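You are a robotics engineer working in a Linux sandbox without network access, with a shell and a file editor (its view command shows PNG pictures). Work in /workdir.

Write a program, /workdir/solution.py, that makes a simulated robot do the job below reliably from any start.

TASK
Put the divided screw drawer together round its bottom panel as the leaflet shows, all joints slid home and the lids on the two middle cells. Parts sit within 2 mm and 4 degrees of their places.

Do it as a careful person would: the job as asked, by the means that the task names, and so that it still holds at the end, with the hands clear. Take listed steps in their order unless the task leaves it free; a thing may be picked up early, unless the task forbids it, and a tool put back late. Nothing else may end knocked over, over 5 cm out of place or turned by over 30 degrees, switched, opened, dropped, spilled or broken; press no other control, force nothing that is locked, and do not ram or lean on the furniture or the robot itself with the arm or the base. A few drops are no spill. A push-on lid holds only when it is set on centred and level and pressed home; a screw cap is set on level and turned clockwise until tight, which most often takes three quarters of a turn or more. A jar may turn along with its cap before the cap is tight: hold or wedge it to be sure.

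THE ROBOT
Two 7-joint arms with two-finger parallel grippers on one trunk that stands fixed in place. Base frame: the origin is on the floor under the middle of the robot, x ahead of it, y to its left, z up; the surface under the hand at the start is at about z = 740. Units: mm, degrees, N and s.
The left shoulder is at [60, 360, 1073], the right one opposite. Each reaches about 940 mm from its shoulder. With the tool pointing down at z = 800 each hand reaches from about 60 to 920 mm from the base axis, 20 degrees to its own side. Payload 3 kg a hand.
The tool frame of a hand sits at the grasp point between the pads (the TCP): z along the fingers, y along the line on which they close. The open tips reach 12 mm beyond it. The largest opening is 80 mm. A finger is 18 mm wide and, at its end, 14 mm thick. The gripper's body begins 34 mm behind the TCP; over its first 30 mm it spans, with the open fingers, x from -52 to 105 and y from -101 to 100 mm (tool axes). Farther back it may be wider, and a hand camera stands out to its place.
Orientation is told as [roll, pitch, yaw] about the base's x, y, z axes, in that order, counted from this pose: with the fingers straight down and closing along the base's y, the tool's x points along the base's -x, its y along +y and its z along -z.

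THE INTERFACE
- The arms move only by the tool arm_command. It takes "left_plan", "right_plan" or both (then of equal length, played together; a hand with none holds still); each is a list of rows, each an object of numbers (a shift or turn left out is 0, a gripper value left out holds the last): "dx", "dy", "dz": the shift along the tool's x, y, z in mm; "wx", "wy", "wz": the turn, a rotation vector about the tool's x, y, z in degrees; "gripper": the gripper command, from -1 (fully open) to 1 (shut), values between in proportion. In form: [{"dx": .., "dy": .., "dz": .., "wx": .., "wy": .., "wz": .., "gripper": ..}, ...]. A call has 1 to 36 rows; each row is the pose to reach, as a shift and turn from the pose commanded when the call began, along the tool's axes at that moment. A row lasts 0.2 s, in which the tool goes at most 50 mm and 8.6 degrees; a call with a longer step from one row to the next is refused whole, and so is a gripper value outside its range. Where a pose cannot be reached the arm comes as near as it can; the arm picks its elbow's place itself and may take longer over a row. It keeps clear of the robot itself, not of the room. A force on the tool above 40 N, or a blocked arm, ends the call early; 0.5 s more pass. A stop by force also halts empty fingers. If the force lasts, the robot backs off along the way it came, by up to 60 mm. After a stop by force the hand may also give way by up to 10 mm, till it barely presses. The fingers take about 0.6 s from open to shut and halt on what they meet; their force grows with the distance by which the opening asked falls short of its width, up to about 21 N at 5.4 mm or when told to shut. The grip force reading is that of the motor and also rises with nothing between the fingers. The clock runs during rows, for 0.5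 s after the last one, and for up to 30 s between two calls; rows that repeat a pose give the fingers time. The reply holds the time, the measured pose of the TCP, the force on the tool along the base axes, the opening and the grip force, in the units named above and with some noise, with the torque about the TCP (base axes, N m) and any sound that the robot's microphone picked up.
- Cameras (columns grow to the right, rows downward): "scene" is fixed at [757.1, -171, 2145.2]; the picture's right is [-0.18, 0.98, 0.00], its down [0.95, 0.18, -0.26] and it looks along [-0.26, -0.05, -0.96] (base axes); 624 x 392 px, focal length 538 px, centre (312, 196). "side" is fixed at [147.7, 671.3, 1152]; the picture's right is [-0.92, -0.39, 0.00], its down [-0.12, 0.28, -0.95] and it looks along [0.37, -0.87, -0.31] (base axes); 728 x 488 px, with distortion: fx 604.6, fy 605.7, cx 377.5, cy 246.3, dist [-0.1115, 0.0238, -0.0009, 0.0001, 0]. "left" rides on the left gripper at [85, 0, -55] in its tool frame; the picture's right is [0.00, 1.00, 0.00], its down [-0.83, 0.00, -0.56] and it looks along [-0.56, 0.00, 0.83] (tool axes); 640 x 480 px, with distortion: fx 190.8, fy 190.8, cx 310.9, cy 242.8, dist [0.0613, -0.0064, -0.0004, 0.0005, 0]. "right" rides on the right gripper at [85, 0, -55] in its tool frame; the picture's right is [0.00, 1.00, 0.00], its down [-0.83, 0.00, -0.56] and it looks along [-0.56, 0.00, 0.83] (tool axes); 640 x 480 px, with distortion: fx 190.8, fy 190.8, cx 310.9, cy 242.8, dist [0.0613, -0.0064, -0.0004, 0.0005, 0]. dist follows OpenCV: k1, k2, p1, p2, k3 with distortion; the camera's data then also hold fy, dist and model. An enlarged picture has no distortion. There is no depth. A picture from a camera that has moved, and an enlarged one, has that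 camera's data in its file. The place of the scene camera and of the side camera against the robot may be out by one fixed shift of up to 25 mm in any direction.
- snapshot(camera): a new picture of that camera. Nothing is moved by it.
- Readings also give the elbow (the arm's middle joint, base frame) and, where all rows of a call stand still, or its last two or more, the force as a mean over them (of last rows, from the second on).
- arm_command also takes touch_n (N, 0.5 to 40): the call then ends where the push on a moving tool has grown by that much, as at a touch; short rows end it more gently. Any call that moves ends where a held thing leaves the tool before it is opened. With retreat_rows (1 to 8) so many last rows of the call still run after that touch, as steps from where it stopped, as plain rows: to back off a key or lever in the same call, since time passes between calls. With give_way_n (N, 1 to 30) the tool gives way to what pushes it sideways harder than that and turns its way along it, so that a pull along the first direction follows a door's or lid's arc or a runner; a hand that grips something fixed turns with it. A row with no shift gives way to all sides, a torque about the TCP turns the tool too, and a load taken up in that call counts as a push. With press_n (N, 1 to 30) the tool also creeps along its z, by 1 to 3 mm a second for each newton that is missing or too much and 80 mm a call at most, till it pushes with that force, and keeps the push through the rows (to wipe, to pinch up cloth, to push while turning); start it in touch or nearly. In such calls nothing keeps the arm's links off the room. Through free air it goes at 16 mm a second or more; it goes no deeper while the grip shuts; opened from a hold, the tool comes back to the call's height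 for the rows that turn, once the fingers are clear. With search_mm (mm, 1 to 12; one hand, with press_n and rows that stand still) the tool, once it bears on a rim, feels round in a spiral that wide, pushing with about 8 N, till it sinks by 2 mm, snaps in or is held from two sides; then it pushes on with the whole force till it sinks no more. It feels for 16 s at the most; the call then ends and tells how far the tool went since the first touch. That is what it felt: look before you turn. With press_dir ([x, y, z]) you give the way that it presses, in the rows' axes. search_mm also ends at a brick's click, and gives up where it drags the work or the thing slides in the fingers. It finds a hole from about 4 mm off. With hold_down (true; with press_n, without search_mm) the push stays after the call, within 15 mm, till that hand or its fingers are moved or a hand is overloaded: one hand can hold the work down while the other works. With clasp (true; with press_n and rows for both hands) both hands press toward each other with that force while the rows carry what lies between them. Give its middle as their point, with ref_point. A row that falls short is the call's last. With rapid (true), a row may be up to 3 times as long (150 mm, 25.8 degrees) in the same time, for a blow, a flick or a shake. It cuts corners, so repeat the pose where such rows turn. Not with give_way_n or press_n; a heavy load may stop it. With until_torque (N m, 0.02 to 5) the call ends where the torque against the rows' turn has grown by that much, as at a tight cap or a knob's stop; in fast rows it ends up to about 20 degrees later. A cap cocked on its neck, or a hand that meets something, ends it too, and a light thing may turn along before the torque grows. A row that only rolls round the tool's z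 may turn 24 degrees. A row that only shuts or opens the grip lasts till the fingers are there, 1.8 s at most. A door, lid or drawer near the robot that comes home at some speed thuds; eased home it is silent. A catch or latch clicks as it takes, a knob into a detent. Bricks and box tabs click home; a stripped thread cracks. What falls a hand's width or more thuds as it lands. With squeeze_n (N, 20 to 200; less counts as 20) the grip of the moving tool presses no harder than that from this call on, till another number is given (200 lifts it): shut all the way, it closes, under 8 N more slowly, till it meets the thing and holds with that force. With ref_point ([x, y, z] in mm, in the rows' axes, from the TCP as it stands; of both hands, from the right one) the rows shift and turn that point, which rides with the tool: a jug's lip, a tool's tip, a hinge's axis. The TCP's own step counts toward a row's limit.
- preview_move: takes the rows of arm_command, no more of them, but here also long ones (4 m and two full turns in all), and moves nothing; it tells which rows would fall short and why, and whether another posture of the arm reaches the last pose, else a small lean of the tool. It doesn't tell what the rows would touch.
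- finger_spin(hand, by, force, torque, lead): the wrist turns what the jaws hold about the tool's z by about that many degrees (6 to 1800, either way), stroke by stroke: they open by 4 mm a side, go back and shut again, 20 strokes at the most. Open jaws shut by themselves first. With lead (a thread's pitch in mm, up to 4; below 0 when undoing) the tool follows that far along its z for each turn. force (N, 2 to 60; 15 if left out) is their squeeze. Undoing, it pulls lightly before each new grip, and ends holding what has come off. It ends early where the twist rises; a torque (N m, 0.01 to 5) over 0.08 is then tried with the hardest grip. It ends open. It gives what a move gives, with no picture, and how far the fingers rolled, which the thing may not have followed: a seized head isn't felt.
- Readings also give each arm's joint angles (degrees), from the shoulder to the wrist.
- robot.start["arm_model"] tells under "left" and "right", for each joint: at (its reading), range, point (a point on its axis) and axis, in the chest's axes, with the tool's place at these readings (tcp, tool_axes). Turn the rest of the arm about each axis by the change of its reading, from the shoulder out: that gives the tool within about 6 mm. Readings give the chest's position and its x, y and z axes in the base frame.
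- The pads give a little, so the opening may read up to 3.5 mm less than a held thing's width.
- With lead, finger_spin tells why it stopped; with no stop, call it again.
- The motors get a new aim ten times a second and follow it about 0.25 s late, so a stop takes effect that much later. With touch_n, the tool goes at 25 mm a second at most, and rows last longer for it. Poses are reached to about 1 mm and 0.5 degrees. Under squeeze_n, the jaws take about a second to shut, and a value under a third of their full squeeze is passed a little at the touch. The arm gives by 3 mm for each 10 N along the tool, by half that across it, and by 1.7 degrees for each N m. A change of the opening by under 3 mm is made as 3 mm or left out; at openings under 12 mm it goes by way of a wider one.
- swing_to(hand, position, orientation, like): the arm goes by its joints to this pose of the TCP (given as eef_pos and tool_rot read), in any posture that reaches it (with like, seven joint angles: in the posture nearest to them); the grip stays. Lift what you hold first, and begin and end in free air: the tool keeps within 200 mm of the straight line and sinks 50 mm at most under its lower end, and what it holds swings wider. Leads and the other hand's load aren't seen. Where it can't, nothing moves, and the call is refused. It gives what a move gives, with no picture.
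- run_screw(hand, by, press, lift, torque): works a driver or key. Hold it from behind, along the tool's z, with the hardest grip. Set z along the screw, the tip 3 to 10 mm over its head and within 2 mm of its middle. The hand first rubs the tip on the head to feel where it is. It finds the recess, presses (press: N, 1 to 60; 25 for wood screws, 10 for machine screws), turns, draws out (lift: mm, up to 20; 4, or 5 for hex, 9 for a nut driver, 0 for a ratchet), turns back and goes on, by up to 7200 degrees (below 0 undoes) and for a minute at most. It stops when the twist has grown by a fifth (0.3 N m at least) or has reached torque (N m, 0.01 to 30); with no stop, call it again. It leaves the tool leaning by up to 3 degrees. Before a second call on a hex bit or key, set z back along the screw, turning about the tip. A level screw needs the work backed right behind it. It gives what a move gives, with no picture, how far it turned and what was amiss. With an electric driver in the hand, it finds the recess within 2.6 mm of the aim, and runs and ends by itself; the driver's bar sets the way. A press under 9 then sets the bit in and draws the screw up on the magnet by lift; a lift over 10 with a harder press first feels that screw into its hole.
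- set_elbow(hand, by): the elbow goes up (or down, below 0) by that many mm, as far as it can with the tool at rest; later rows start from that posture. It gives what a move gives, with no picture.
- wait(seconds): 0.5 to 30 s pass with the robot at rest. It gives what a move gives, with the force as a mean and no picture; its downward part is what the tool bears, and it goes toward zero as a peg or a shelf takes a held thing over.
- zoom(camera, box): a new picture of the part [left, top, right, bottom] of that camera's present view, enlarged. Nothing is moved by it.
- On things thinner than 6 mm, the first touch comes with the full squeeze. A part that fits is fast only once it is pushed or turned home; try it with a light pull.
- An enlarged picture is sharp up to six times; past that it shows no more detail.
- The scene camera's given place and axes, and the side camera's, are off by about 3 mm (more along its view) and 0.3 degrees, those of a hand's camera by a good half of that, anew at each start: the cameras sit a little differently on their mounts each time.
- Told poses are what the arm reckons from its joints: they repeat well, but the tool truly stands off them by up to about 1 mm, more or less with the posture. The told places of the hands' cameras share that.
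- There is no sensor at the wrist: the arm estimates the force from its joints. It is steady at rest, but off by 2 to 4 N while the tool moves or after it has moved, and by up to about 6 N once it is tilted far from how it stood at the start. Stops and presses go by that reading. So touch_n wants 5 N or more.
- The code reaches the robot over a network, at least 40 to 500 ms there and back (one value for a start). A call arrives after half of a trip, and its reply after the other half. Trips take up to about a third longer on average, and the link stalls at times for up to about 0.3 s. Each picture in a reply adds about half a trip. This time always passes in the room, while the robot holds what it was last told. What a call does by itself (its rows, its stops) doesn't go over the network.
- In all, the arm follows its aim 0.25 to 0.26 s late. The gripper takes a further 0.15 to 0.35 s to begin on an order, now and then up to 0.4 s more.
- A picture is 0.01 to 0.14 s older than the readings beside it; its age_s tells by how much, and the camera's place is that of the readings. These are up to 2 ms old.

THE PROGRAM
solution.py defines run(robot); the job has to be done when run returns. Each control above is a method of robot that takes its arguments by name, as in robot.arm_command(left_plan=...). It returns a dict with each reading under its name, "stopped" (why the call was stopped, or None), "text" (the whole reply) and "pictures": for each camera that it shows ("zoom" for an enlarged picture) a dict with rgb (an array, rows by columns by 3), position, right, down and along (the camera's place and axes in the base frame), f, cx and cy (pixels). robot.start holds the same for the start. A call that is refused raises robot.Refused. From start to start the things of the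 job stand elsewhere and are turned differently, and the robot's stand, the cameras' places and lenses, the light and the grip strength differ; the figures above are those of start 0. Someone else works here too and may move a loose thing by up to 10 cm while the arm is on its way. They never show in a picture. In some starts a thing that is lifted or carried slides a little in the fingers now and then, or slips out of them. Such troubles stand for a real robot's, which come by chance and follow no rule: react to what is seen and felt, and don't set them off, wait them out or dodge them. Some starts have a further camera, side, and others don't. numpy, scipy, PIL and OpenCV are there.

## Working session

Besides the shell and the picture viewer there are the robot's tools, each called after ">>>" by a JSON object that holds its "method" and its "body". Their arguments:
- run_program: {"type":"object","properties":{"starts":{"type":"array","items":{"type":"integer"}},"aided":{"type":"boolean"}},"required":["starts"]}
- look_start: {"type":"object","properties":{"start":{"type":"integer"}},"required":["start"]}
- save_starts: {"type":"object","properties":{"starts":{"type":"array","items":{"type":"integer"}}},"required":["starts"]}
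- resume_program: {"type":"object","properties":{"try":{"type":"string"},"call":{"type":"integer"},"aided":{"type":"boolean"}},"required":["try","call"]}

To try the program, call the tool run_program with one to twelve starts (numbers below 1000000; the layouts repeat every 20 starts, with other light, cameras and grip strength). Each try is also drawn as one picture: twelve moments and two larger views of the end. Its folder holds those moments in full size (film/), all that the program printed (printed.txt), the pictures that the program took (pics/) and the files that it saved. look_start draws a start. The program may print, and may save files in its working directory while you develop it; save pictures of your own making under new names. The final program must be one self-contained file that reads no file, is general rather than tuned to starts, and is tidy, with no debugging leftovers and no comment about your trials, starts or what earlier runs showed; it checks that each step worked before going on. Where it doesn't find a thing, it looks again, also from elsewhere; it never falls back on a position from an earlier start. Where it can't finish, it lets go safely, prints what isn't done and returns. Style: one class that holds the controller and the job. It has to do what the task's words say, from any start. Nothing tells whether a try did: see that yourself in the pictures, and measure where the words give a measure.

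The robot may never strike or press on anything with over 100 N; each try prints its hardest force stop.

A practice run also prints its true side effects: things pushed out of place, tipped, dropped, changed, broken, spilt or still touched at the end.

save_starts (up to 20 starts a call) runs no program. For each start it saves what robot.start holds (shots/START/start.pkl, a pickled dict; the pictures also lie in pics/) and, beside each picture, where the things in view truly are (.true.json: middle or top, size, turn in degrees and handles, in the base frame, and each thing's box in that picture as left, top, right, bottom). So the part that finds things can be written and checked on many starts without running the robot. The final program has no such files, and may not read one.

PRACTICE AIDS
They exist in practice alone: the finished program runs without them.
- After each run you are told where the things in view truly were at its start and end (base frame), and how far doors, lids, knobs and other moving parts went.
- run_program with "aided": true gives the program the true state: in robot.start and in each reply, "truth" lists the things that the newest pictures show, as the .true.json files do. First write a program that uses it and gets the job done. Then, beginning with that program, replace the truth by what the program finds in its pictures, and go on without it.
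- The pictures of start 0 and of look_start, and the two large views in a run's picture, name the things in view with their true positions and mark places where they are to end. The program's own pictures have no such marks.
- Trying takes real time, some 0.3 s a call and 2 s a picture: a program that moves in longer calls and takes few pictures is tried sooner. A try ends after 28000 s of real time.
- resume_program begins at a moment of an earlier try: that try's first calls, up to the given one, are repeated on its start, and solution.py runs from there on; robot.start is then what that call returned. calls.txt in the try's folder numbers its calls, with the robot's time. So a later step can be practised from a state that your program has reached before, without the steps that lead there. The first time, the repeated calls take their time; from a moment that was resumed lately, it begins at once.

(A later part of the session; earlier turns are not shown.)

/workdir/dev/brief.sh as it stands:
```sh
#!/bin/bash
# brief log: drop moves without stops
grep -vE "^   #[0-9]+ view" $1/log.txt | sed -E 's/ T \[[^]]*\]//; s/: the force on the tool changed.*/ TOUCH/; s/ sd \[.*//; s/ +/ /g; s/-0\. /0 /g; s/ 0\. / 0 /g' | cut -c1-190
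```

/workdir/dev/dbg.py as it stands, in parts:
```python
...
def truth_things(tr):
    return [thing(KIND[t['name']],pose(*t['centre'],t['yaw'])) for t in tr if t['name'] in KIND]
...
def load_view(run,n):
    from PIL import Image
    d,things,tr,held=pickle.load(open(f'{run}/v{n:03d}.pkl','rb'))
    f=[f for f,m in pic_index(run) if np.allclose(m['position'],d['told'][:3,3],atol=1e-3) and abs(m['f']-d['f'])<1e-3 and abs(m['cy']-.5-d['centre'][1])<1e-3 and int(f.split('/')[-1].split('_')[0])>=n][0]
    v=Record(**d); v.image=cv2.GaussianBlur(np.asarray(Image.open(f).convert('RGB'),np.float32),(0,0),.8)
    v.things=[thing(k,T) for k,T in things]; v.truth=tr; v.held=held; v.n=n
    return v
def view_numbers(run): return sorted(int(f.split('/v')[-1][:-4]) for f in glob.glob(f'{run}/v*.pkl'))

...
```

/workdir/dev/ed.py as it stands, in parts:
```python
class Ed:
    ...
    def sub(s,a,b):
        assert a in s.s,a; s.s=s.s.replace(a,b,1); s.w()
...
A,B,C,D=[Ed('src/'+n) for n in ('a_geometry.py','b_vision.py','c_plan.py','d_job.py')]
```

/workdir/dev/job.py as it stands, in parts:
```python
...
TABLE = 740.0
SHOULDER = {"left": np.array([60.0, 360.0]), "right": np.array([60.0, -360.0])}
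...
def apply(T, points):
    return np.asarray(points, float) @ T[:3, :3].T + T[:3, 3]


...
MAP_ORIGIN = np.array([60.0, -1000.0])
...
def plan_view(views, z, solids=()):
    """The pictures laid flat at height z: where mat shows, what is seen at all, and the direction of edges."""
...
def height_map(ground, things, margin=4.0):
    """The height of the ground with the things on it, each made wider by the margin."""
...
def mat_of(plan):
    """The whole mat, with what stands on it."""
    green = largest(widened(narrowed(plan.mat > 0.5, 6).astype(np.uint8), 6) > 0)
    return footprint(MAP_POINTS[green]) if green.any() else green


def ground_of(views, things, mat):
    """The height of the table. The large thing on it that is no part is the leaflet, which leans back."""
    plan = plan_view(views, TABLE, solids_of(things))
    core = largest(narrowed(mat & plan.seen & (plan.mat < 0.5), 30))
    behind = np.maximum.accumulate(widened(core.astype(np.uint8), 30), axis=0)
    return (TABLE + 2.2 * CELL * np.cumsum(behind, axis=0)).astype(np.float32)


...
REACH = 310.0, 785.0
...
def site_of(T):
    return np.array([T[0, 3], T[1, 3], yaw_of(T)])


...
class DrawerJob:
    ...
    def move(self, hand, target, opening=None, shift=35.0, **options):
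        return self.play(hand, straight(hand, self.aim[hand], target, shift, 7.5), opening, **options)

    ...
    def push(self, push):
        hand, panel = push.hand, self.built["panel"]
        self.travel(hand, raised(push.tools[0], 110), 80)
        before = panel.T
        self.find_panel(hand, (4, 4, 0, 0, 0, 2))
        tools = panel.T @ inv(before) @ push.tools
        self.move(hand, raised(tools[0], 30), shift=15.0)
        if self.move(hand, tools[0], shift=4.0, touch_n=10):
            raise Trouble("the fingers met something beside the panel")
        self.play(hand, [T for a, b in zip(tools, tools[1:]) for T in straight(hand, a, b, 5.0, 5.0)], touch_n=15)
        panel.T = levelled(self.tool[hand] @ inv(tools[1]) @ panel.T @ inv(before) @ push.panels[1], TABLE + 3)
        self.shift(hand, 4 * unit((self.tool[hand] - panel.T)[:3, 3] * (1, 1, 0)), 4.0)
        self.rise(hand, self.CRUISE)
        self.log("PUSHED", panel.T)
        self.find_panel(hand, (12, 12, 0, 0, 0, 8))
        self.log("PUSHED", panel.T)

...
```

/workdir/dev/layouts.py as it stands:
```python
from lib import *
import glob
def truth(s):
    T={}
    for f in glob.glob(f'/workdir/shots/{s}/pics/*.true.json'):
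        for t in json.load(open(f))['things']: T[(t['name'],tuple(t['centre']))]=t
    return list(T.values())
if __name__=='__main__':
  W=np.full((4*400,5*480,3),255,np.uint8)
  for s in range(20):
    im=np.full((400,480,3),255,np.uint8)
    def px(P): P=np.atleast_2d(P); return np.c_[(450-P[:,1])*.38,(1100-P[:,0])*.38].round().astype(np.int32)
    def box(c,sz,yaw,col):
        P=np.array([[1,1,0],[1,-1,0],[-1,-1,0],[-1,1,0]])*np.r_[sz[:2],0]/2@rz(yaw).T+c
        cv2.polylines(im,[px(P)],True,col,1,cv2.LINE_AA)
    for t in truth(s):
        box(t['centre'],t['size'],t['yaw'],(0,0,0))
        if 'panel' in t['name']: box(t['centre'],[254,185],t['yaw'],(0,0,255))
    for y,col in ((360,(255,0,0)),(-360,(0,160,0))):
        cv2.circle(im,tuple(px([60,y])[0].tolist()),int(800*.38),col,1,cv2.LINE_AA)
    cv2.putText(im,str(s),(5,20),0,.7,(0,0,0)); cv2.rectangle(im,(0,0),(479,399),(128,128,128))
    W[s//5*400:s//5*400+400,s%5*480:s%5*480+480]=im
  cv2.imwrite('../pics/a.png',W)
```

```bash
cd /workdir; dev/brief.sh runs/021_start13 | grep -vE "^miss" | tail -60; echo; dev/brief.sh runs/021_start3 | grep -vE "^miss" | tail -50
```

```text
 #22 arm_c l t76 [506.1, -186.0, 979.8] [0.1, 0.2, -50.8] F [-1.0, -0.8, -0.3] g 80.1 
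 #23 arm_c l t80 [400.1, 559.6, 1059.8] [-0.3, 0.0, -0.1] F [-1.3, -0.1, 0.0] g 80.1 
 #24 arm_c r t85 [504.4, -188.9, 929.4] [0.1, 0.1, -58.9] F [-1.9, -0.7, 2.4] g 80.1 
 #26 arm_c r t89 [544.2, -290.4, 960.3] [0.2, -0.1, 21.0] F [-1.8, -1.0, 0.2] g 80.1 
 #28 arm_c r t92 [463.7, -84.9, 959.6] [0.0, -0.1, 21.3] F [-1.6, -1.5, 2.6] g 80.1 
 #30 arm_c r t96 [503.7, -187.3, 930.6] [0.2, -0.2, 101.4] F [-2.3, -1.2, 2.1] g 80.1 
 #32 arm_c r t99 [504.0, -187.5, 915.0] [0.1, -0.2, 21.2] F [-2.3, -1.1, 2.1] g 80.1 
mount right sup 0.93 m0.93 n2378 step [0 0 0 0 0. 0 0 0.01 0 0. 0 0 ]
PUSHES [('right', array([ 523.54, -193.31, 58.87])), ('right', array([ 561.96, -204.42, 58.87])), ('right', array([ 471.77, -168.33, 107.51])), ('right', array([ 545.2 , -137.5 , 88.05])), (
 #34 arm_c r t125 [503.6, -187.9, 980.2] [0.1, -0.2, 21.3] F [-1.5, -0.4, 0.7] g 80.1 
 #35 arm_c r t128 [399.1, -600.0, 1060.4] [0.1, 0.2, 0.1] F [-0.4, 0.1, 0.5] g 80.1 
 #37 arm_c l t132 [361.9, 12.7, 914.3] [0.0, 0.1, -87.0] F [-1.9, 0.2, -0.6] g 29.4 
 #38 arm_c l t133 [361.9, 12.9, 890.1] [0.0, -0.1, -86.8] F [-2.0, 0.9, -1.5] g 29.4 
fit ['lid'] sup 0.88 m0.88 n167 step [-2.43 -1.2 0 0 0 1.73]
 #40 arm_c l t136 [360.2, 11.1, 810.3] [-0.2, 0.1, -85.2] F [-0.2, 0.8, -0.3] g 29.4 
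 #41 arm_c l t139 [359.9, 11.5, 764.4] [-0.2, 0.2, -85.3] F [-0.2, -0.5, 0.9] g 29.4 {'touch_n': 12} 
 #42 arm_c l t140 [359.9, 11.5, 764.1] [-0.2, 0.1, -84.7] F [-0.6, -0.3, 0.8] g 12.5 
 #43 arm_c l t142 [359.9, 11.8, 788.4] [-0.2, 0.2, -84.8] F [-0.9, -1.8, -1.4] g 12.5 
 #44 arm_c l t144 [360.4, 12.1, 915.1] [-0.2, 0.2, -84.7] F [-0.2, -0.7, -0.8] g 12.5 
 #45 arm_c l t146 [299.9, 40.2, 914.7] [-0.2, 0.1, -86.2] F [-0.8, -0.4, -2.0] g 12.5 
 #46 arm_c l t148 [300.1, 40.1, 788.9] [-0.1, 0.1, -86.2] F [-0.6, -0.3, 0.6] g 12.5 
fit sup 0.84 m0.86 n177 step [-0.6 0.08 0.25 0.15 -0.15 0.03]
wider sup 0.86 m0.87 n133 step [ 4.45 0.09 -10.75 0.11 -0.25 0.02]
in hand [-0.74 0.08 -0.15 -0.05 -0.25 0.31]
 #48 arm_c l t161 [299.3, 40.8, 785.1] [-0.2, 0.1, -86.2] F [-0.8, -0.5, 0.5] g 12.5 {'touch_n': 8} 
 #49 arm_c l t163 [300.3, 40.7, 764.0] [-0.1, 0.1, -86.2] F [-0.2, 0.0, 2.2] g 12.5 {'touch_n': 7} stopped in row 9 (left hand) TOUCH
 #50 arm_c l t165 [300.3, 40.6, 764.0] [-0.1, 0.1, -86.2] F [-0.5, -0.5, 1.6] g 22.6 
 #51 arm_c l t167 [300.1, 40.6, 804.2] [-0.1, 0.1, -86.1] F [0.1, -1.2, -0.2] g 22.6 
PUSHES [('right', array([ 523.54, -193.31, 58.87])), ('right', array([ 561.96, -204.42, 58.87])), ('right', array([ 471.77, -168.33, 107.51])), ('right', array([ 545.2 , -137.5 , 88.05])), (
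 #52 arm_c l t199 [299.6, 41.2, 979.8] [-0.1, 0.1, -86.2] F [-1.0, 1.1, -1.8] g 22.6 
 #53 arm_c l t203 [401.0, 559.1, 1060.8] [-0.3, -0.1, -0.1] F [-0.4, -0.8, 0.2] g 22.6 
 #54 arm_c r t207 [415.9, -142.8, 914.3] [-0.1, 0.3, -36.2] F [-1.2, -0.5, 3.2] g 80.1 
 #55 arm_c r t209 [415.5, -142.1, 861.6] [-0.2, 0.3, -36.2] F [-1.6, -0.2, 1.4] g 80.1 
fit ['panel'] sup 0.92 m0.92 n399 step [-0.3 0.22 0 0 0 -0.01]
 #57 arm_c r t212 [414.9, -142.6, 782.1] [-0.1, 0.3, -36.2] F [-3.8, -0.9, 1.5] g 80.1 
 #58 arm_c r t214 [414.9, -143.0, 752.5] [0.0, 0.3, -36.2] F [-1.2, -0.2, 4.2] g 79.8 {'touch_n': 10} 
 #59 arm_c r t216 [437.5, -161.7, 752.8] [-0.1, 0.3, -31.2] F [-2.7, 0.2, 3.7] g 80.1 {'touch_n': 15} 
 #60 arm_c r t217 [434.0, -159.7, 752.4] [0.0, 0.2, -31.2] F [-0.8, -0.4, 1.7] g 80.1 
 #61 arm_c r t220 [434.1, -159.3, 913.9] [0.0, 0.2, -31.1] F [-1.3, -0.7, 0.9] g 80.1 
PUSHED (522.56 -194.88 743.00 | y58.80 p0.00 r0.00)
fit ['panel'] sup 0.93 m0.93 n419 step [-0.18 0.32 0 0 0. -0.15]
PUSHED (522.20 -194.86 743.00 | y58.65 p0.00 r0.00)
PUSHES [('right', array([ 541.39, -200.49, 58.65])), ('right', array([ 451.34, -164.04, 107.28])), ('right', array([ 507.96, -145.99, 78.1 ])), ('right', array([ 436.62, -109.79, 78.1 ]))]
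 #63 arm_c r t246 [441.2, -138.1, 914.3] [-0.1, 0.2, -31.2] F [-1.5, -1.2, 1.1] g 80.1 
 #64 arm_c r t247 [440.5, -138.6, 862.0] [-0.1, 0.3, -31.2] F [-1.2, -0.6, 1.2] g 80.1 
fit ['panel'] sup 0.92 m0.92 n370 step [ 0.09 -0.11 0 0 0. -0.02]
 #66 arm_c r t250 [441.2, -138.6, 782.4] [0.0, 0.2, -31.1] F [-0.9, -1.3, 2.8] g 80.1 
 #67 arm_c r t253 [440.6, -137.6, 752.4] [0.0, 0.2, -31.2] F [-1.1, -0.1, 3.3] g 80.1 {'touch_n': 10} 
 #68 arm_c r t255 [467.6, -147.8, 753.1] [0.0, 0.0, -31.5] F [-3.0, -0.8, 1.5] g 80.1 {'touch_n': 15} 
 #69 arm_c r t256 [464.6, -146.1, 752.4] [0.0, -0.1, -31.5] F [-1.1, -1.4, 2.3] g 80.1 
 #70 arm_c r t259 [463.9, -145.3, 915.0] [0.0, 0.0, -31.5] F [-1.4, -0.7, 1.4] g 80.1 
PUSHED (541.05 -200.19 743.00 | y58.50 p0.00 r0.00)
fit ['panel'] sup 0.93 m0.93 n431 step [-4.43 0.2 0 0 0. -0.11]
PUSHED (538.56 -203.87 743.00 | y58.39 p0.00 r0.00)
PUSHES [('right', array([ 557.72, -209.59, 58.39])), ('right', array([ 467.84, -172.73, 107.02])), ('right', array([ 524.54, -154.93, 77.84])), ('right', array([ 435.57, -109.28, 77.84]))]
 #72 arm_c r t286 [457.7, -145.9, 914.6] [0.0, 0.0, -31.5] F [-0.1, -1.9, 1.3] g 80.1 
 #73 arm_c r t287 [457.9, -145.7, 862.4] [-0.1, 0.0, -31.5] F [-0.5, -0.5, 2.6] g 80.1 
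fit ['panel'] sup 0.93 m0.93 n378 step [-0.02 -0.26 0 0 0. 0.05]
 #75 arm_c r t290 [457.5, -146.3, 782.2] [-0.1, 0.0, -31.5] F [-1.5, -0.4, 0.6] g 80.1 
 #76 arm_c r t293 [458.2, -146.5, 752.5] [0.0, 0.0, -31.5] F [-2.9, -0.8, 2.7] g 80.1 {'touch_n': 10} stopped in row 8 (right hand) TOUCH

 #1 arm_c r t2 [399.0, -600.5, 1060.1] [0.2, 0.0, 0.1] F [0.7, 1.8, -0.6] g 80.1 
 #2 arm_c l t4 [420.6, 239.9, 1079.0] [0.0, -0.1, 0.1] F [0.5, 1.6, -0.3] g 80.1 
 #4 arm_c l t6 [559.3, 19.4, 1080.3] [0.2, 0.1, 0.1] F [0.5, -0.6, 0.3] g 80.1 
 #6 arm_c l t10 [399.3, 560.4, 1060.0] [-0.3, 0.0, -0.1] F [1.5, -0.5, 0.8] g 80.1 
 #7 arm_c r t14 [559.2, -260.5, 1080.2] [0.0, 0.0, 0.0] F [1.3, 1.0, 0.1] g 80.1 
 #9 arm_c r t17 [420.8, -519.2, 1080.6] [0.0, 0.0, 0.0] F [0.2, -0.3, 0.1] g 80.1 
fit ['panel'] sup 0.00 m0.00 n0 step [0. 0 0. 0 0. 0.]
fit ['stand4', 'long', 'long', 'front', 'back'] sup 0.00 m0.00 n0 step [0. 0 0. 0 0. 0.]
fit ['stand5', 'short', 'short', 'short', 'side', 'side'] sup 0.00 m0.00 n0 step [0. 0 0. 0 0. 0.]
fit ['lid'] sup 0.00 m0.00 n0 step [0. 0 0. 0 0. 0.]
fit ['lid'] sup 0.00 m0.00 n0 step [0. 0 0. 0 0. 0.]
search panel [0.92, 0.58, 0.92, 0.45] (766.07 -145.13 0.00 | y7.92 p-0.00 r-0.00)
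search stand4 [0.75, 0.54, 0.6, 0.63] (701.22 -524.49 -0.00 | y-86.03 p0.00 r0.00)
search stand5 [0.84, 0.84, 0.55, 0.42] (667.80 106.35 -0.00 | y-95.41 p0.00 r0.00)
search lid [0.78, 0.82, 0.78, 0.4] (639.00 -335.02 -0.00 | y56.01 p0.00 r-0.00)
search lid [0.78, 0.78, 0.4, 0.78] (584.21 -128.46 -0.00 | y4.08 p0.00 r0.00)
 #11 arm_c r t48 [400.3, -599.9, 1060.4] [0.2, 0.0, 0.1] F [1.2, 0.2, -0.9] g 80.1 
 #12 arm_c l t53 [681.5, -84.6, 930.4] [-0.3, 0.1, -115.7] F [0.6, 0.8, 0.0] g 80.1 
 #14 arm_c l t56 [617.5, -175.2, 959.5] [0.1, 0.0, -35.3] F [0.1, 0.5, -0.5] g 80.1 
 #16 arm_c l t58 [746.3, 3.7, 960.0] [-0.1, 0.0, -35.5] F [-0.2, 1.0, -0.2] g 80.1 
 #18 arm_c l t61 [682.5, -84.5, 929.5] [-0.2, -0.1, 44.4] F [0.9, -0.2, 0.9] g 80.1 
 #20 arm_c l t64 [682.2, -84.6, 915.3] [0.1, -0.1, -35.7] F [0.7, -0.4, 0.9] g 80.1 
mount left sup 0.92 m0.92 n2618 step [0 0 0 0. 0 0 0 0 0 0 0 0.]
 #22 arm_c l t66 [682.0, -85.0, 980.0] [0.1, -0.1, -35.7] F [0.2, 1.0, -1.2] g 80.1 
 #23 arm_c l t70 [400.3, 560.0, 1060.5] [-0.3, 0.1, -0.2] F [0.6, -0.1, -1.0] g 80.1 
 #24 arm_c r t75 [766.7, -144.0, 930.0] [-0.1, -0.2, -63.1] F [1.6, 0.6, -0.6] g 80.1 
 #26 arm_c r t78 [797.6, -250.2, 959.4] [-0.2, 0.2, 17.0] F [1.1, 1.5, 0.9] g 80.1 
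 #28 arm_c r t81 [733.3, -39.8, 959.9] [-0.3, 0.2, 16.9] F [1.4, -0.1, 0.7] g 80.1 
 #30 arm_c r t84 [765.4, -145.2, 930.1] [-0.2, 0.1, 97.0] F [0.4, 0.0, 0.0] g 80.1 
 #32 arm_c r t87 [765.4, -145.4, 914.7] [0.3, 0.0, 16.9] F [0.7, 1.4, -1.0] g 80.1 
mount right sup 0.92 m0.92 n2638 step [ 0 0. 0 0 0. 0 0 -0.01 0 0 0 0 ]
PUSHES None
```

```bash
cd /workdir; cat dev/dbg.py dev/t6.py dev/t12.py dev/ed.py dev/build.sh dev/key.sh dev/fin.sh; cat dev/mock.py
```

```text
import numpy as np, cv2, pickle, json, sys
sys.path.insert(0,'/workdir/dev')
import job as J
from job import *
KIND={'drawer bottom panel':'panel','walnut drawer front':'front','drawer back':'back','dovetailed drawer side':'side','short divider':'short','long divider':'long','walnut cell lid':'lid','four-slot stand':'stand4','five-slot stand':'stand5'}
def truth_things(tr):
    return [thing(KIND[t['name']],pose(*t['centre'],t['yaw'])) for t in tr if t['name'] in KIND]
def tool_of(r,h):
    a=r[h+'_tool_rot']; return pose(*r[h+'_eef_pos'],a[2],a[1],a[0])@DOWN
def start_views(s):
    st=pickle.load(open(f'/workdir/shots/{s}/start.pkl','rb'))
    return [make_view(st['pictures'][h],h,tool_of(st,h),80) for h in ('left','right')]
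def overlay(view,things,others=(),k=2,top_only=True,gamma=.7,crop=None):
    im=(255*(np.clip(view.image,0,255)/255)**gamma).astype(np.uint8)
    im=cv2.resize(im,None,fx=k,fy=k,interpolation=cv2.INTER_CUBIC)[...,::-1].copy()
    e=trace([view],things,others,2,top_only) if things else None
    if e is not None:
        w=e.width; t=(e.strength*np.exp(-.5*(e.offset/w[:,None])**2)).sum(1)
        for (u,v),g in zip((project(view,e.points)+.5)*k,t):
            cv2.circle(im,(int(u*16-8),int(v*16-8)),8,(255,255,0) if g>.08 else (0,0,255),-1,cv2.LINE_AA,4)
    return im
def sheet(ims,cols,out,w=None):
    if w: ims=[cv2.resize(i,(w,w*i.shape[0]//i.shape[1]),interpolation=cv2.INTER_AREA) for i in ims]
    H=max(i.shape[0] for i in ims); W=max(i.shape[1] for i in ims)
    S=np.zeros((H*((len(ims)+cols-1)//cols),W*cols,3),np.uint8)
    for n,i in enumerate(ims): S[n//cols*H:n//cols*H+i.shape[0],n%cols*W:n%cols*W+i.shape[1]]=i if i.ndim==3 else i[...,None]
    cv2.imwrite(out,S)
def fmt(T): return '(%.2f %.2f %.2f | y%.2f p%.2f r%.2f)'%(*T[:3,3],*Rotation.from_matrix(T[:3,:3]).as_euler('xyz',degrees=True)[::-1])
np.set_printoptions(precision=2,suppress=True,linewidth=200)
import glob
def load_view(run,n):
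    from PIL import Image
    d,things,tr,held=pickle.load(open(f'{run}/v{n:03d}.pkl','rb'))
    f=[f for f,m in pic_index(run) if np.allclose(m['position'],d['told'][:3,3],atol=1e-3) and abs(m['f']-d['f'])<1e-3 and abs(m['cy']-.5-d['centre'][1])<1e-3 and int(f.split('/')[-1].split('_')[0])>=n][0]
    v=Record(**d); v.image=cv2.GaussianBlur(np.asarray(Image.open(f).convert('RGB'),np.float32),(0,0),.8)
    v.things=[thing(k,T) for k,T in things]; v.truth=tr; v.held=held; v.n=n
    return v
def view_numbers(run): return sorted(int(f.split('/v')[-1][:-4]) for f in glob.glob(f'{run}/v*.pkl'))

import functools
@functools.lru_cache(None)
def pic_index(run): return [(f,json.load(open(f[:-3]+'json'))) for f in sorted(glob.glob(f'{run}/pics/*.png'),key=lambda f:int(f.split('/')[-1].split('_')[0]))]
from dbg import *
run=sys.argv[1]; ns=[int(a) for a in sys.argv[2:]]
ims=[]
for n in ns:
    v=load_view(run,n)
    ths=v.things
    near=[t for t in ths if np.linalg.norm(t.T[:2,3]-v.tool[:2,3])<200]
    if v.held:
        for t in near:
            if t.kind==v.held[1] and np.linalg.norm(t.T[:3,3]-(v.tool@v.held[2])[:3,3])<60: t.T=v.tool@v.held[2]
    im=overlay(v,[] if '-' in __import__('os').environ.get('O','') else near,k=1.5 if 0 else 2,top_only=False)
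    cv2.putText(im,str(n),(10,40),0,1.3,(0,255,255),2)
    ims.append(im)
sheet(ims,2,'/workdir/pics/a.png',900)
from dbg import *
from mock import Mock
import time
ims=[]
for s in map(int,sys.argv[1:]):
    m=Mock(s); W=m.W; P=[t for t in W if t.kind=='panel'][0]
    mat=footprint(np.array([(250,-850),(1000,-850),(1000,450),(250,450)])+(200*(s==3),0)); ground=np.full(MAP_SHAPE,TABLE,np.float32)
    for E,b in m.extra:
        f=footprint(apply(levelled(E),[(0,-210,0),(0,210,0),(400,-210,0),(400,210,0)])); ground=(TABLE+2.2*CELL*np.cumsum(f,0)).astype('f4')
    fixed=[t for t in W if t.kind not in('panel','lid')]
    t0=time.time(); pl=plan_pushes(P.T,ground,mat,fixed); print(s,'%.1fs'%(time.time()-t0),None if pl is None else [(p.hand[0],len(p.tools)-1,site_of(p.panels[-1]).round().tolist()) for p in pl])
    if pl:
        h=height_map(ground,W,0); im=cv2.cvtColor(np.clip(255-(h-740)*2,60,255).astype('u1'),cv2.COLOR_GRAY2BGR)
        def poly(p,c): cv2.polylines(im,[np.column_stack(map_cells(p)[::-1]).astype('i4')],True,c,1)
        for p in pl:
            poly(apply(p.panels[-1],[(-107,-81,0),(107,-81,0),(107,81,0),(-107,81,0)]),(0,160,0))
            for T in p.tools[:1]: poly(apply(T,[(-21,-101,-34),(21,-101,-34),(21,-14,-34),(108,-14,-41),(108,14,-41),(21,14,-34),(21,101,-34),(-21,101,-34)]),(255,0,0)); poly(apply(T,[(0,-47,12),(0,47,12)]),(255,0,255))
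        poly(apply(pl[-1].panels[-1],[(-127,-92,0),(127,-92,0),(127,92,0),(-127,92,0)]),(0,0,255))
        im=im[60:440,140:680][::-1,::-1].copy(); cv2.putText(im,str(s),(5,25),0,1,(0,0,0),2); ims.append(im)
sheet(ims,3,'/workdir/pics/a.png')
class Ed:
    def __init__(s,f): s.f='/workdir/dev/'+f; s.s=open(s.f).read()
    def sub(s,a,b):
        assert a in s.s,a; s.s=s.s.replace(a,b,1); s.w()
    def between(s,a,b,new):
        i=s.s.index(a); j=s.s.index(b,i) if b else len(s.s); s.s=s.s[:i]+new+s.s[j:]; s.w()
    def w(s): open(s.f,'w').write(s.s)
A,B,C,D=[Ed('src/'+n) for n in ('a_geometry.py','b_vision.py','c_plan.py','d_job.py')]
#!/bin/bash
cat /workdir/dev/src/*.py > /workdir/dev/job.py
#!/bin/bash
# key lines of a log
grep -E "^(=====|ENTRY|DOWN|DRAWN|TROUBLE|inward|NOTE|aligned)|strain" $1/log.txt | sed -E 's/target \([^)]*\) //; s/ +/ /g; s/-0\. /0 /g; s/ 0\. / 0 /g' | awk '/^=====/{printf "\n%s:",$0;next}{printf " %s;",$0}' | sed -E 's/===== //; s/(ENTRY|DOWN) [a-z 0-9]+\[/\1 [/g; s/strain 0.00;//g'; echo
#!/bin/bash
# last measurement of the drawer
tac $1/log.txt | grep -m1 -B12 -E "^     ?panel" | tac | grep -E "^    " | sed -E 's/ +/ /g; s/short divider /s/; s/long divider /l/; s/ side//; s/\[ /[/; s/ \]/]/' | tr -d '\n'; echo
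"""kinematic stand-in for flow tests (no physics)"""
from dbg import *
from layouts import truth
NAME={v:k for k,v in KIND.items()}
COL={'panel':(215,195,150),'front':(95,60,45),'long':(120,70,50),'lid':(90,55,40),'stand4':(130,90,55),'stand5':(130,90,55)}
def ribs(x,cuts,y,z):
    e=[-x]+[c+k*w/2 for c,w in sorted(cuts) for k in (-1,1)]+[x]
    return [np.array([(a,y[0],z[0]),(b,y[1],z[1])],float) for a,b in zip(e[::2],e[1::2])]
so=[(-109,9),(109,9)]; da=[(x,6.8) for x in (-53,0,53)]; two=[(-26.5,6.8),(26.5,6.8)]; Z=(-35.9,35.9); Y=(-2.88,2.88)
DRAW={'front':ribs(127,[],(-7.9,.7),Z)+ribs(127,so,(.7,4.6),Z)+ribs(127,so+da,(4.6,7.9),Z),'side':ribs(76,[],(-5.9,2.6),Z)+ribs(76,two,(2.6,5.9),Z)+ribs(83,[],(-4,4),(-27,33)),
 'short':ribs(79.3,[],Y,(-23,0))+ribs(79.3,two,Y,(0,22.9)),'long':ribs(105.8,[],Y,(0,22.9))+ribs(105.8,da,Y,(-23,0))}
DRAW['back']=DRAW['front']
class Refused(Exception): pass
class Mock:
    Refused=Refused
    def __init__(s,layout,drops=None):
        tr=truth(layout); s.W=truth_things(tr); s.rng=np.random.default_rng(layout); s.drops=drops or {}; s.picks=0
        for k in RACKS:
            st=[t for t in s.W if t.kind==k]
            if not st:
                b=[t for t in s.W if t.kind=='front'][0]; st=[thing(k,levelled(b.T@pose(0,-29),752))]; s.W+=st
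            G=[thing(t.kind,levelled(st[0].T,0)@t.T) for t in rack(k)]
            s.W=[t for t in s.W if t.kind not in [g.kind for g in G]]+G
        for t in s.W:
            if t.kind=='lid': t.T[2,3]=752.5
        s.extra=[(pose(*t['centre'][:2],740,t['yaw']+90)@pose(-96,0,0,0,27),np.array([(0,-210,0),(3,210,297.)])) for t in tr if 'leaflet' in t['name']]
        st=pickle.load(open(f'/workdir/shots/{layout}/start.pkl','rb')); s.lens=st['pictures']
        s.cmd={h:tool_of(st,h) for h in SHOULDER}; s.tool=dict(s.cmd); s.gap={h:80. for h in SHOULDER}; s.held={}; s.t=0; s.warned=set()
        s.start=s.reply(); s.start['pictures']={h:s.picture(h) for h in SHOULDER}
    def warn(s,*a):
        if a[:3] not in s.warned: s.warned.add(a[:3]); print('MOCK',int(s.t),*a)
    def reply(s,stop=None):
        r=dict(stopped=stop,text='clock',clock=s.t,truth=[dict(name=NAME[t.kind],centre=t.T[:3,3].round(),yaw=round(yaw_of(t.T))) for t in s.W])
        for h,T in s.tool.items():
            r.update({h+'_eef_pos':list(T[:3,3].round(1)),h+'_tool_rot':list(Rotation.from_matrix((T@DOWN)[:3,:3]).as_euler('xyz',degrees=True).round(1)),h+'_finger_gap':s.gap[h],h+'_contact_force':[0,0,0],h+'_ft_torque':[0,0,0],h+'_joint angles':[0]*7})
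        return r
    def ok(s,h,T): return 262<stretch(h,T)<803 and abs(wrist_turn(h,T))<164
    def preview_move(s,**k):
        h='left' if 'left_plan' in k else 'right'; assert len(k[h+'_plan'])<=36
        return {h+' hand would fall short':None if all(s.ok(h,s.cmd[h]@to_pose([r.get(a,0) for a in ('dx','dy','dz','wx','wy','wz')])) for r in k[h+'_plan']) else 'row'}
    def floor(s,t):
        low=apply(t.T,t.shape.corners)[:,2].min(); P=[u for u in s.W if u.kind=='panel'][0]; z=740
        if (np.abs(apply(inv(P.T),t.T[:3,3])[:2])<(100,70)).all(): z=785 if t.kind=='lid' and low>780 else 746
        elif any(u.kind in RACKS and (np.abs(apply(inv(u.T),t.T[:3,3]))<u.shape.half+(0,0,60)).all() for u in s.W): z=748
        return low-z
    def arm_command(s,touch_n=None,**k):
        stop=None
        for h in SHOULDER:
            rows=k.get(h+'_plan')
            if not rows: continue
            assert 1<=len(rows)<=36; C=s.cmd[h]; poses=[C@to_pose([r.get(a,0) for a in ('dx','dy','dz','wx','wy','wz')]) for r in rows]
            for a,b in zip([C]+poses,poses):
                d=to_step(inv(a)@b)
                if np.linalg.norm(d[:3])>50 or np.linalg.norm(d[3:])>8.6: raise Refused('row too long %s'%d)
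            for r,T in zip(rows,poses):
                s.t+=.2
                if 'gripper' in r: s.fingers(h,40*(1-r['gripper']))
                if not s.ok(h,T): s.warn('reach',h,int(s.t/5),int(stretch(h,T)),int(wrist_turn(h,T)))
                old=s.cmd[h]; s.cmd[h]=T
                if h in s.held:
                    t,g=s.held[h]; t.T=T@g; f=s.floor(t)
                    if f<-1 and len(s.held)==1 and tilt_of(t.T)<10:
                        t.T=raised(t.T,-f); s.cmd[h]=raised(T,-f)
                        if touch_n: stop="touch; commanded pose now lies on the row's line"; break
                        if f<-3: s.warn('pressed',h,t.kind,f)
                    if s.picks in s.drops and T[2,3]>900:
                        t.T=s.drops.pop(s.picks)(s,t); del s.held[h]; s.gap[h]=0; stop='the held thing left the tool'; break
                pts=apply(T,hand_points(s.gap[h]))
                for t in s.W:
                    if any(t is u for u,_ in s.held.values()): continue
                    q=apply(inv(t.T),pts)
                    if any(((q>lo+.5)&(q<hi-.5)).all(1).any() for lo,hi in t.shape.solids):
                        if t.kind=='panel' and abs(T[2,3]-old[2,3])<.5: t.T=levelled(T@inv(old)@t.T,743)
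                        elif touch_n: stop="touch; commanded pose now lies on the row's line"
                        else: s.warn('hit',h,t.kind,T[:3,3])
                if pts[:,2].min()<740: s.warn('table',h,int(s.t/5))
                if any(((q>b[0])&(q<b[1]+(80,0,0))).all(1).any() for E,b in s.extra for q in [apply(inv(E),pts)]): s.warn('leaflet',h,int(s.t/5))
                if stop: break
            s.tool[h]=s.cmd[h]@to_pose(s.rng.normal(size=6)*[.1,.1,.1,.03,.03,.03])
        s.t+=.8
        return s.reply(stop)
    def fingers(s,h,g):
        if h in s.held:
            if g>s.gap[h]+2:
                t=s.held.pop(h)[0]; s.gap[h]=g; P=[u for u in s.W if u.kind=='panel'][0].T
                for Q in [P@pose(yaw=a)@st.place@pose(yaw=b) for st in STEPS if st.kind==t.kind for a in (0,180) for b in (0,90,180,270)]:
                    d=to_step(inv(Q)@t.T)
                    if np.abs(d).max()<3: t.T=Q
            return
        for t in s.W if g<s.gap[h] else ():
            q=apply(inv(t.T)@s.cmd[h],[(0,y,z) for y in (-3,0,3) for z in (0,6,10)]); lo,hi=t.shape.solids[-1 if t.kind=='lid' else 0]
            if ((q>lo)&(q<hi)).all(1).any():
                s.gap[h]=13 if t.kind=='lid' else (hi-lo)@np.abs((inv(t.T)@s.cmd[h])[:3,1]).round(1); s.held[h]=(t,inv(s.cmd[h])@t.T); s.picks+=1; return
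        s.gap[h]=g
    def picture(s,h,box=None):
        L=s.lens[h]; d=np.array([-.56,0,.83]); d/=np.linalg.norm(d); C=np.eye(4); C[:3]=np.c_[(0,1,0),np.cross(d,(0,1,0)),d,(85,0,-55)]; C=s.tool[h]@C
        f,cx,cy=L['f'],L['cx'],L['cy']
        if box: k=640/(box[2]-box[0]); f,cx,cy=f*k,(cx-box[0])*k,(cy-box[1])*k
        u,v=np.meshgrid(np.arange(640,dtype='f4')+.5,np.arange(480,dtype='f4')+.5); ray=(np.dstack([(u-cx)/f,(v-cy)/f,1+0*u])@C[:3,:3].T).astype('f4'); eye=C[:3,3]
        depth=np.where(ray[...,2]<-1e-3,(740-eye[2])/np.minimum(ray[...,2],-1e-3),1e5); p=eye+ray*depth[...,None]
        im=np.where(((p[...,0]>250)&(p[...,0]<1000)&(p[...,1]>-850)&(p[...,1]<450))[...,None],(55,100,70),(70,68,66)).astype('f4')
        for (T,(lo,hi)),col in [((t.T,b),COL.get(t.kind,(200,170,120))) for t in s.W for b in DRAW.get(t.kind,t.shape.solids)]+[(e,(235,235,230)) for e in s.extra]:
            q=apply(inv(C)@T,list(product(*zip(lo,hi)))); sl=np.s_[:,:]
            if q[:,2].min()>1: w=np.clip(q[:,:2]/q[:,2:]*f+(cx,cy),0,1e4).astype(int); sl=np.s_[w[:,1].min():w[:,1].max()+1,w[:,0].min():w[:,0].max()+1]
            elif q[:,2].max()<1: continue
            r=ray[sl]@T[:3,:3].astype('f4')+1e-9; o=apply(inv(T),eye); a,b=(lo-o).astype('f4')/r,(hi-o).astype('f4')/r; n=np.minimum(a,b); e=n.max(2); hit=(e<np.maximum(a,b).min(2))&(e>0)&(e<depth[sl])
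            depth[sl][hit]=e[hit]; im[sl][hit]=np.outer((.6+.08*np.arange(3)+.3*np.abs(T[2,:3]))[n.argmax(2)[hit]],col)*(1+.002*(T[2,3]-760))
        return dict(rgb=np.clip(im,0,255).astype('u1'),position=eye,right=C[:3,0],down=C[:3,1],along=C[:3,2],f=f,cx=cx,cy=cy)
    def snapshot(s,camera): return dict(pictures={camera:s.picture(camera)} if camera in SHOULDER else {},truth=s.reply()['truth'])
    def zoom(s,camera,box):
        assert 0<=box[0]<box[2]<=640.01 and 0<=box[1]<box[3]<=480.01,box
        return dict(pictures={'zoom':s.picture(camera,box)})
    def report(s):
        P=[t for t in s.W if t.kind=='panel'][0].T; F=[t for t in s.W if t.kind=='front'][0].T
        if apply(inv(P),F[:3,3])[1]>0: P=P@pose(yaw=180)
        print('MOCK end t=%d'%s.t,np.array([min(np.linalg.norm((P@st.place-t.T)[:3,3]) for t in s.W if t.kind==st.kind) for st in STEPS]).round(1))
if __name__=='__main__':
    import os,runpy,time; os.makedirs('/tmp/mock%s'%sys.argv[1],exist_ok=True); os.chdir('/tmp/mock%s'%sys.argv[1])
    for a in sys.argv[1:]:
        t0=time.time(); m=Mock(int(a)); print('layout',a); runpy.run_path('/workdir/solution.py')['run'](m); m.report(); print('%.0f s'%(time.time()-t0))
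```

```bash
cd /workdir; cat > dev/t14.py <<'E'
from dbg import *
import time
run=sys.argv[1]; ns=view_numbers(run); views=[load_view(run,n) for n in ns[:4]]
last=load_view(run,ns[int(sys.argv[2]) if len(sys.argv)>2 else 8]); W=last.things
mat=mat_of(plan_view(views,TABLE)); ground=ground_of(views,W,mat)
pickle.dump((mat,ground,[(t.kind,t.T) for t in W]),open('/tmp/scene_%s.pkl'%run.split('start')[-1],'wb'))
h=height_map(ground,W,0); im=cv2.cvtColor(np.clip(255-(h-740)*2,60,255).astype('u1'),cv2.COLOR_GRAY2BGR); im[~mat]//=2
for s in SHOULDER.values():
    for r in REACH: cv2.circle(im,(int((s[1]-MAP_ORIGIN[1])/2),int((s[0]-MAP_ORIGIN[0])/2)),int(r/2),(0,0,255))
cv2.imwrite('/workdir/pics/a.png',cv2.resize(im[::-1,::-1],None,fx=1.5,fy=1.5))
E
cd dev; python3 t14.py ../runs/021_start3; ls ../runs/021_start3
```

```text
calls.txt
film
film.png
log.txt
pics
printed.txt
solution.py
v003.pkl
v005.pkl
v008.pkl
v010.pkl
v013.pkl
v015.pkl
v017.pkl
v019.pkl
v021.pkl
v025.pkl
v027.pkl
v029.pkl
v031.pkl
v033.pkl
```

View /workdir/pics/a.png

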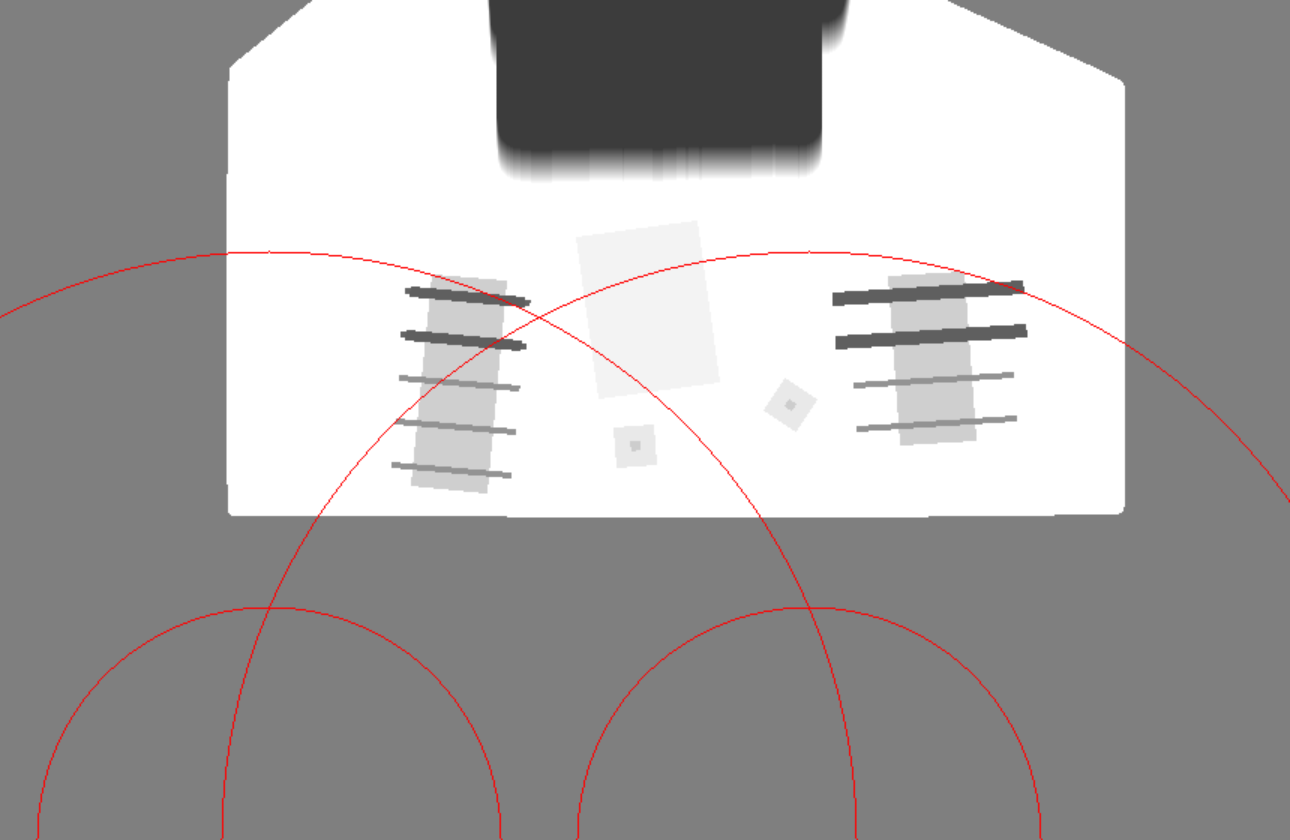

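```bash
cd /workdir/dev; ./build.sh; python3 t14.py ../runs/021_start13; cp ../pics/a.png ../pics/b.png; time python3 t12.py 2 10 13 3 12 17
```

```text
2 29.1s [('r', 3, [485.0, -293.0, -176.0]), ('r', 5, [386.0, -295.0, -151.0]), ('l', 4, [452.0, -251.0, -171.0]), ('l', 1, [472.0, -248.0, -171.0])]
10 22.2s [('r', 3, [628.0, -138.0, 81.0]), ('r', 3, [569.0, -129.0, 111.0]), ('r', 5, [470.0, -138.0, 111.0]), ('r', 3, [456.0, -80.0, 96.0])]
13 27.4s [('r', 1, [523.0, -195.0, -121.0]), ('r', 4, [453.0, -160.0, -82.0]), ('r', 4, [530.0, -142.0, -102.0]), ('r', 5, [441.0, -97.0, -102.0])]
3 36.9s [('r', 3, [765.0, -206.0, -157.0]), ('r', 5, [680.0, -160.0, -109.0]), ('r', 3, [626.0, -134.0, -123.0])]
12 27.8s [('r', 2, [578.0, -206.0, -43.0])]
17 19.9s [('r', 3, [460.0, -176.0, -84.0])]
real	2m46.237s
user	0m44.131s
sys	1m59.966s
```

View /workdir/pics/a.png

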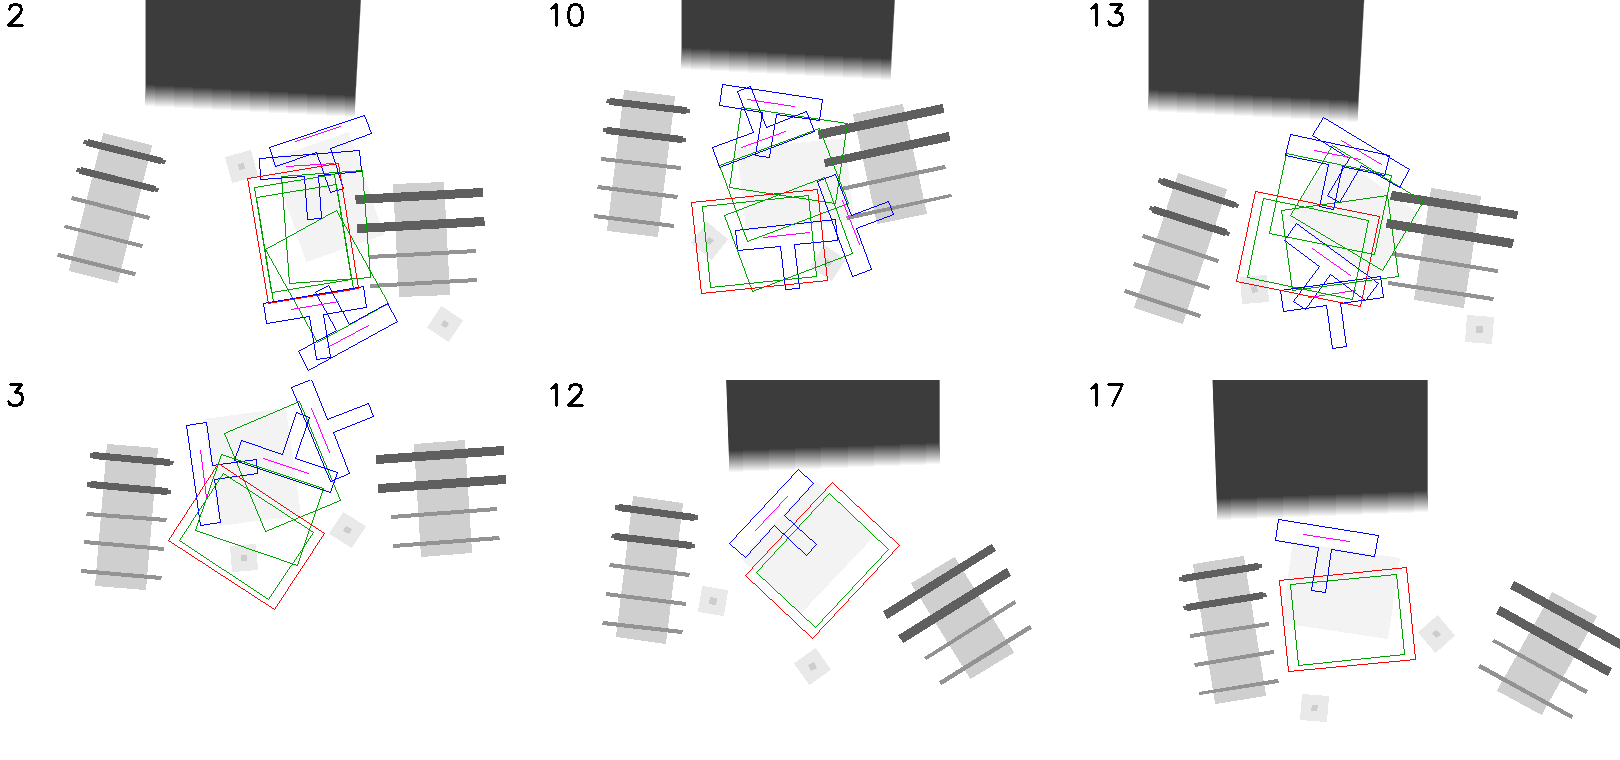

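```bash
cd /workdir/dev; python3 - <<'E'
from ed import *
D.sub('''        if self.move(hand, tools[0], shift=4.0, touch_n=10):
            raise''','''        if self.move(hand, tools[0], shift=4.0, touch_n=10) and (self.tool[hand] - tools[0])[2, 3] > 1.5:
            raise''')
E
./build.sh; python3 - <<'E'
from dbg import *
from layouts import truth
for s in range(20):
    W=truth_things(truth(s)); P=[t for t in W if t.kind=='panel'][0]
    d=min(np.linalg.norm(apply(t.T,t.shape.points)[:,:2]-P.T[:2,3],axis=1).min() for t in W if t.kind!='panel')
    print(s,site_of(P.T).round(),round(d),[t.T[:2,3].round().tolist() for t in W if t.kind=='lid'])
E
```

```text
0 [ 503. -127.  172.] 142 [[317.0, -98.0], [347.0, -522.0]]
1 [ 577. -205.  127.] 171 [[376.0, -195.0], [456.0, -393.0]]
2 [ 545. -296. -161.] 57 [[606.0, -124.0], [291.0, -531.0]]
3 [ 765. -146. -172.] 155 [[583.0, -129.0], [639.0, -336.0]]
4 [ 501. -179.   12.] 182 [[306.0, -291.0], [291.0, -456.0]]
5 [ 539. -165. -157.] 157 [[359.0, -99.0], [356.0, -355.0]]
6 [489.  31. -37.] 174 [[298.0, 114.0], [330.0, -183.0]]
7 [527. -54.  97.] 139 [[356.0, -90.0], [340.0, -206.0]]
8 [ 565. -103.  142.] 166 [[357.0, -61.0], [354.0, -176.0]]
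9 [ 527. -126.   19.] 146 [[343.0, -117.0], [343.0, -209.0]]
10 [ 570. -152.   96.] 70 [[457.0, 20.0], [413.0, -217.0]]
11 [555. -24. -35.] 160 [[361.0, -92.0], [370.0, -232.0]]
12 [ 605. -177.  -43.] 183 [[497.0, 13.0], [366.0, -186.0]]
13 [ 504. -189. -126.] 68 [[360.0, 10.0], [280.0, -440.0]]
14 [ 568. -148.  146.] 145 [[382.0, -231.0], [328.0, -350.0]]
15 [ 544. -266.  -92.] 176 [[350.0, -157.0], [398.0, -533.0]]
16 [ 521. -192.   45.] 170 [[328.0, -154.0], [332.0, -285.0]]
17 [ 518. -162.  -99.] 149 [[283.0, -110.0], [431.0, -354.0]]
18 [ 540. -143. -114.] 172 [[342.0, -104.0], [323.0, -421.0]]
19 [591. -64.  98.] 152 [[423.0, -165.0], [410.0, -260.0]]
```

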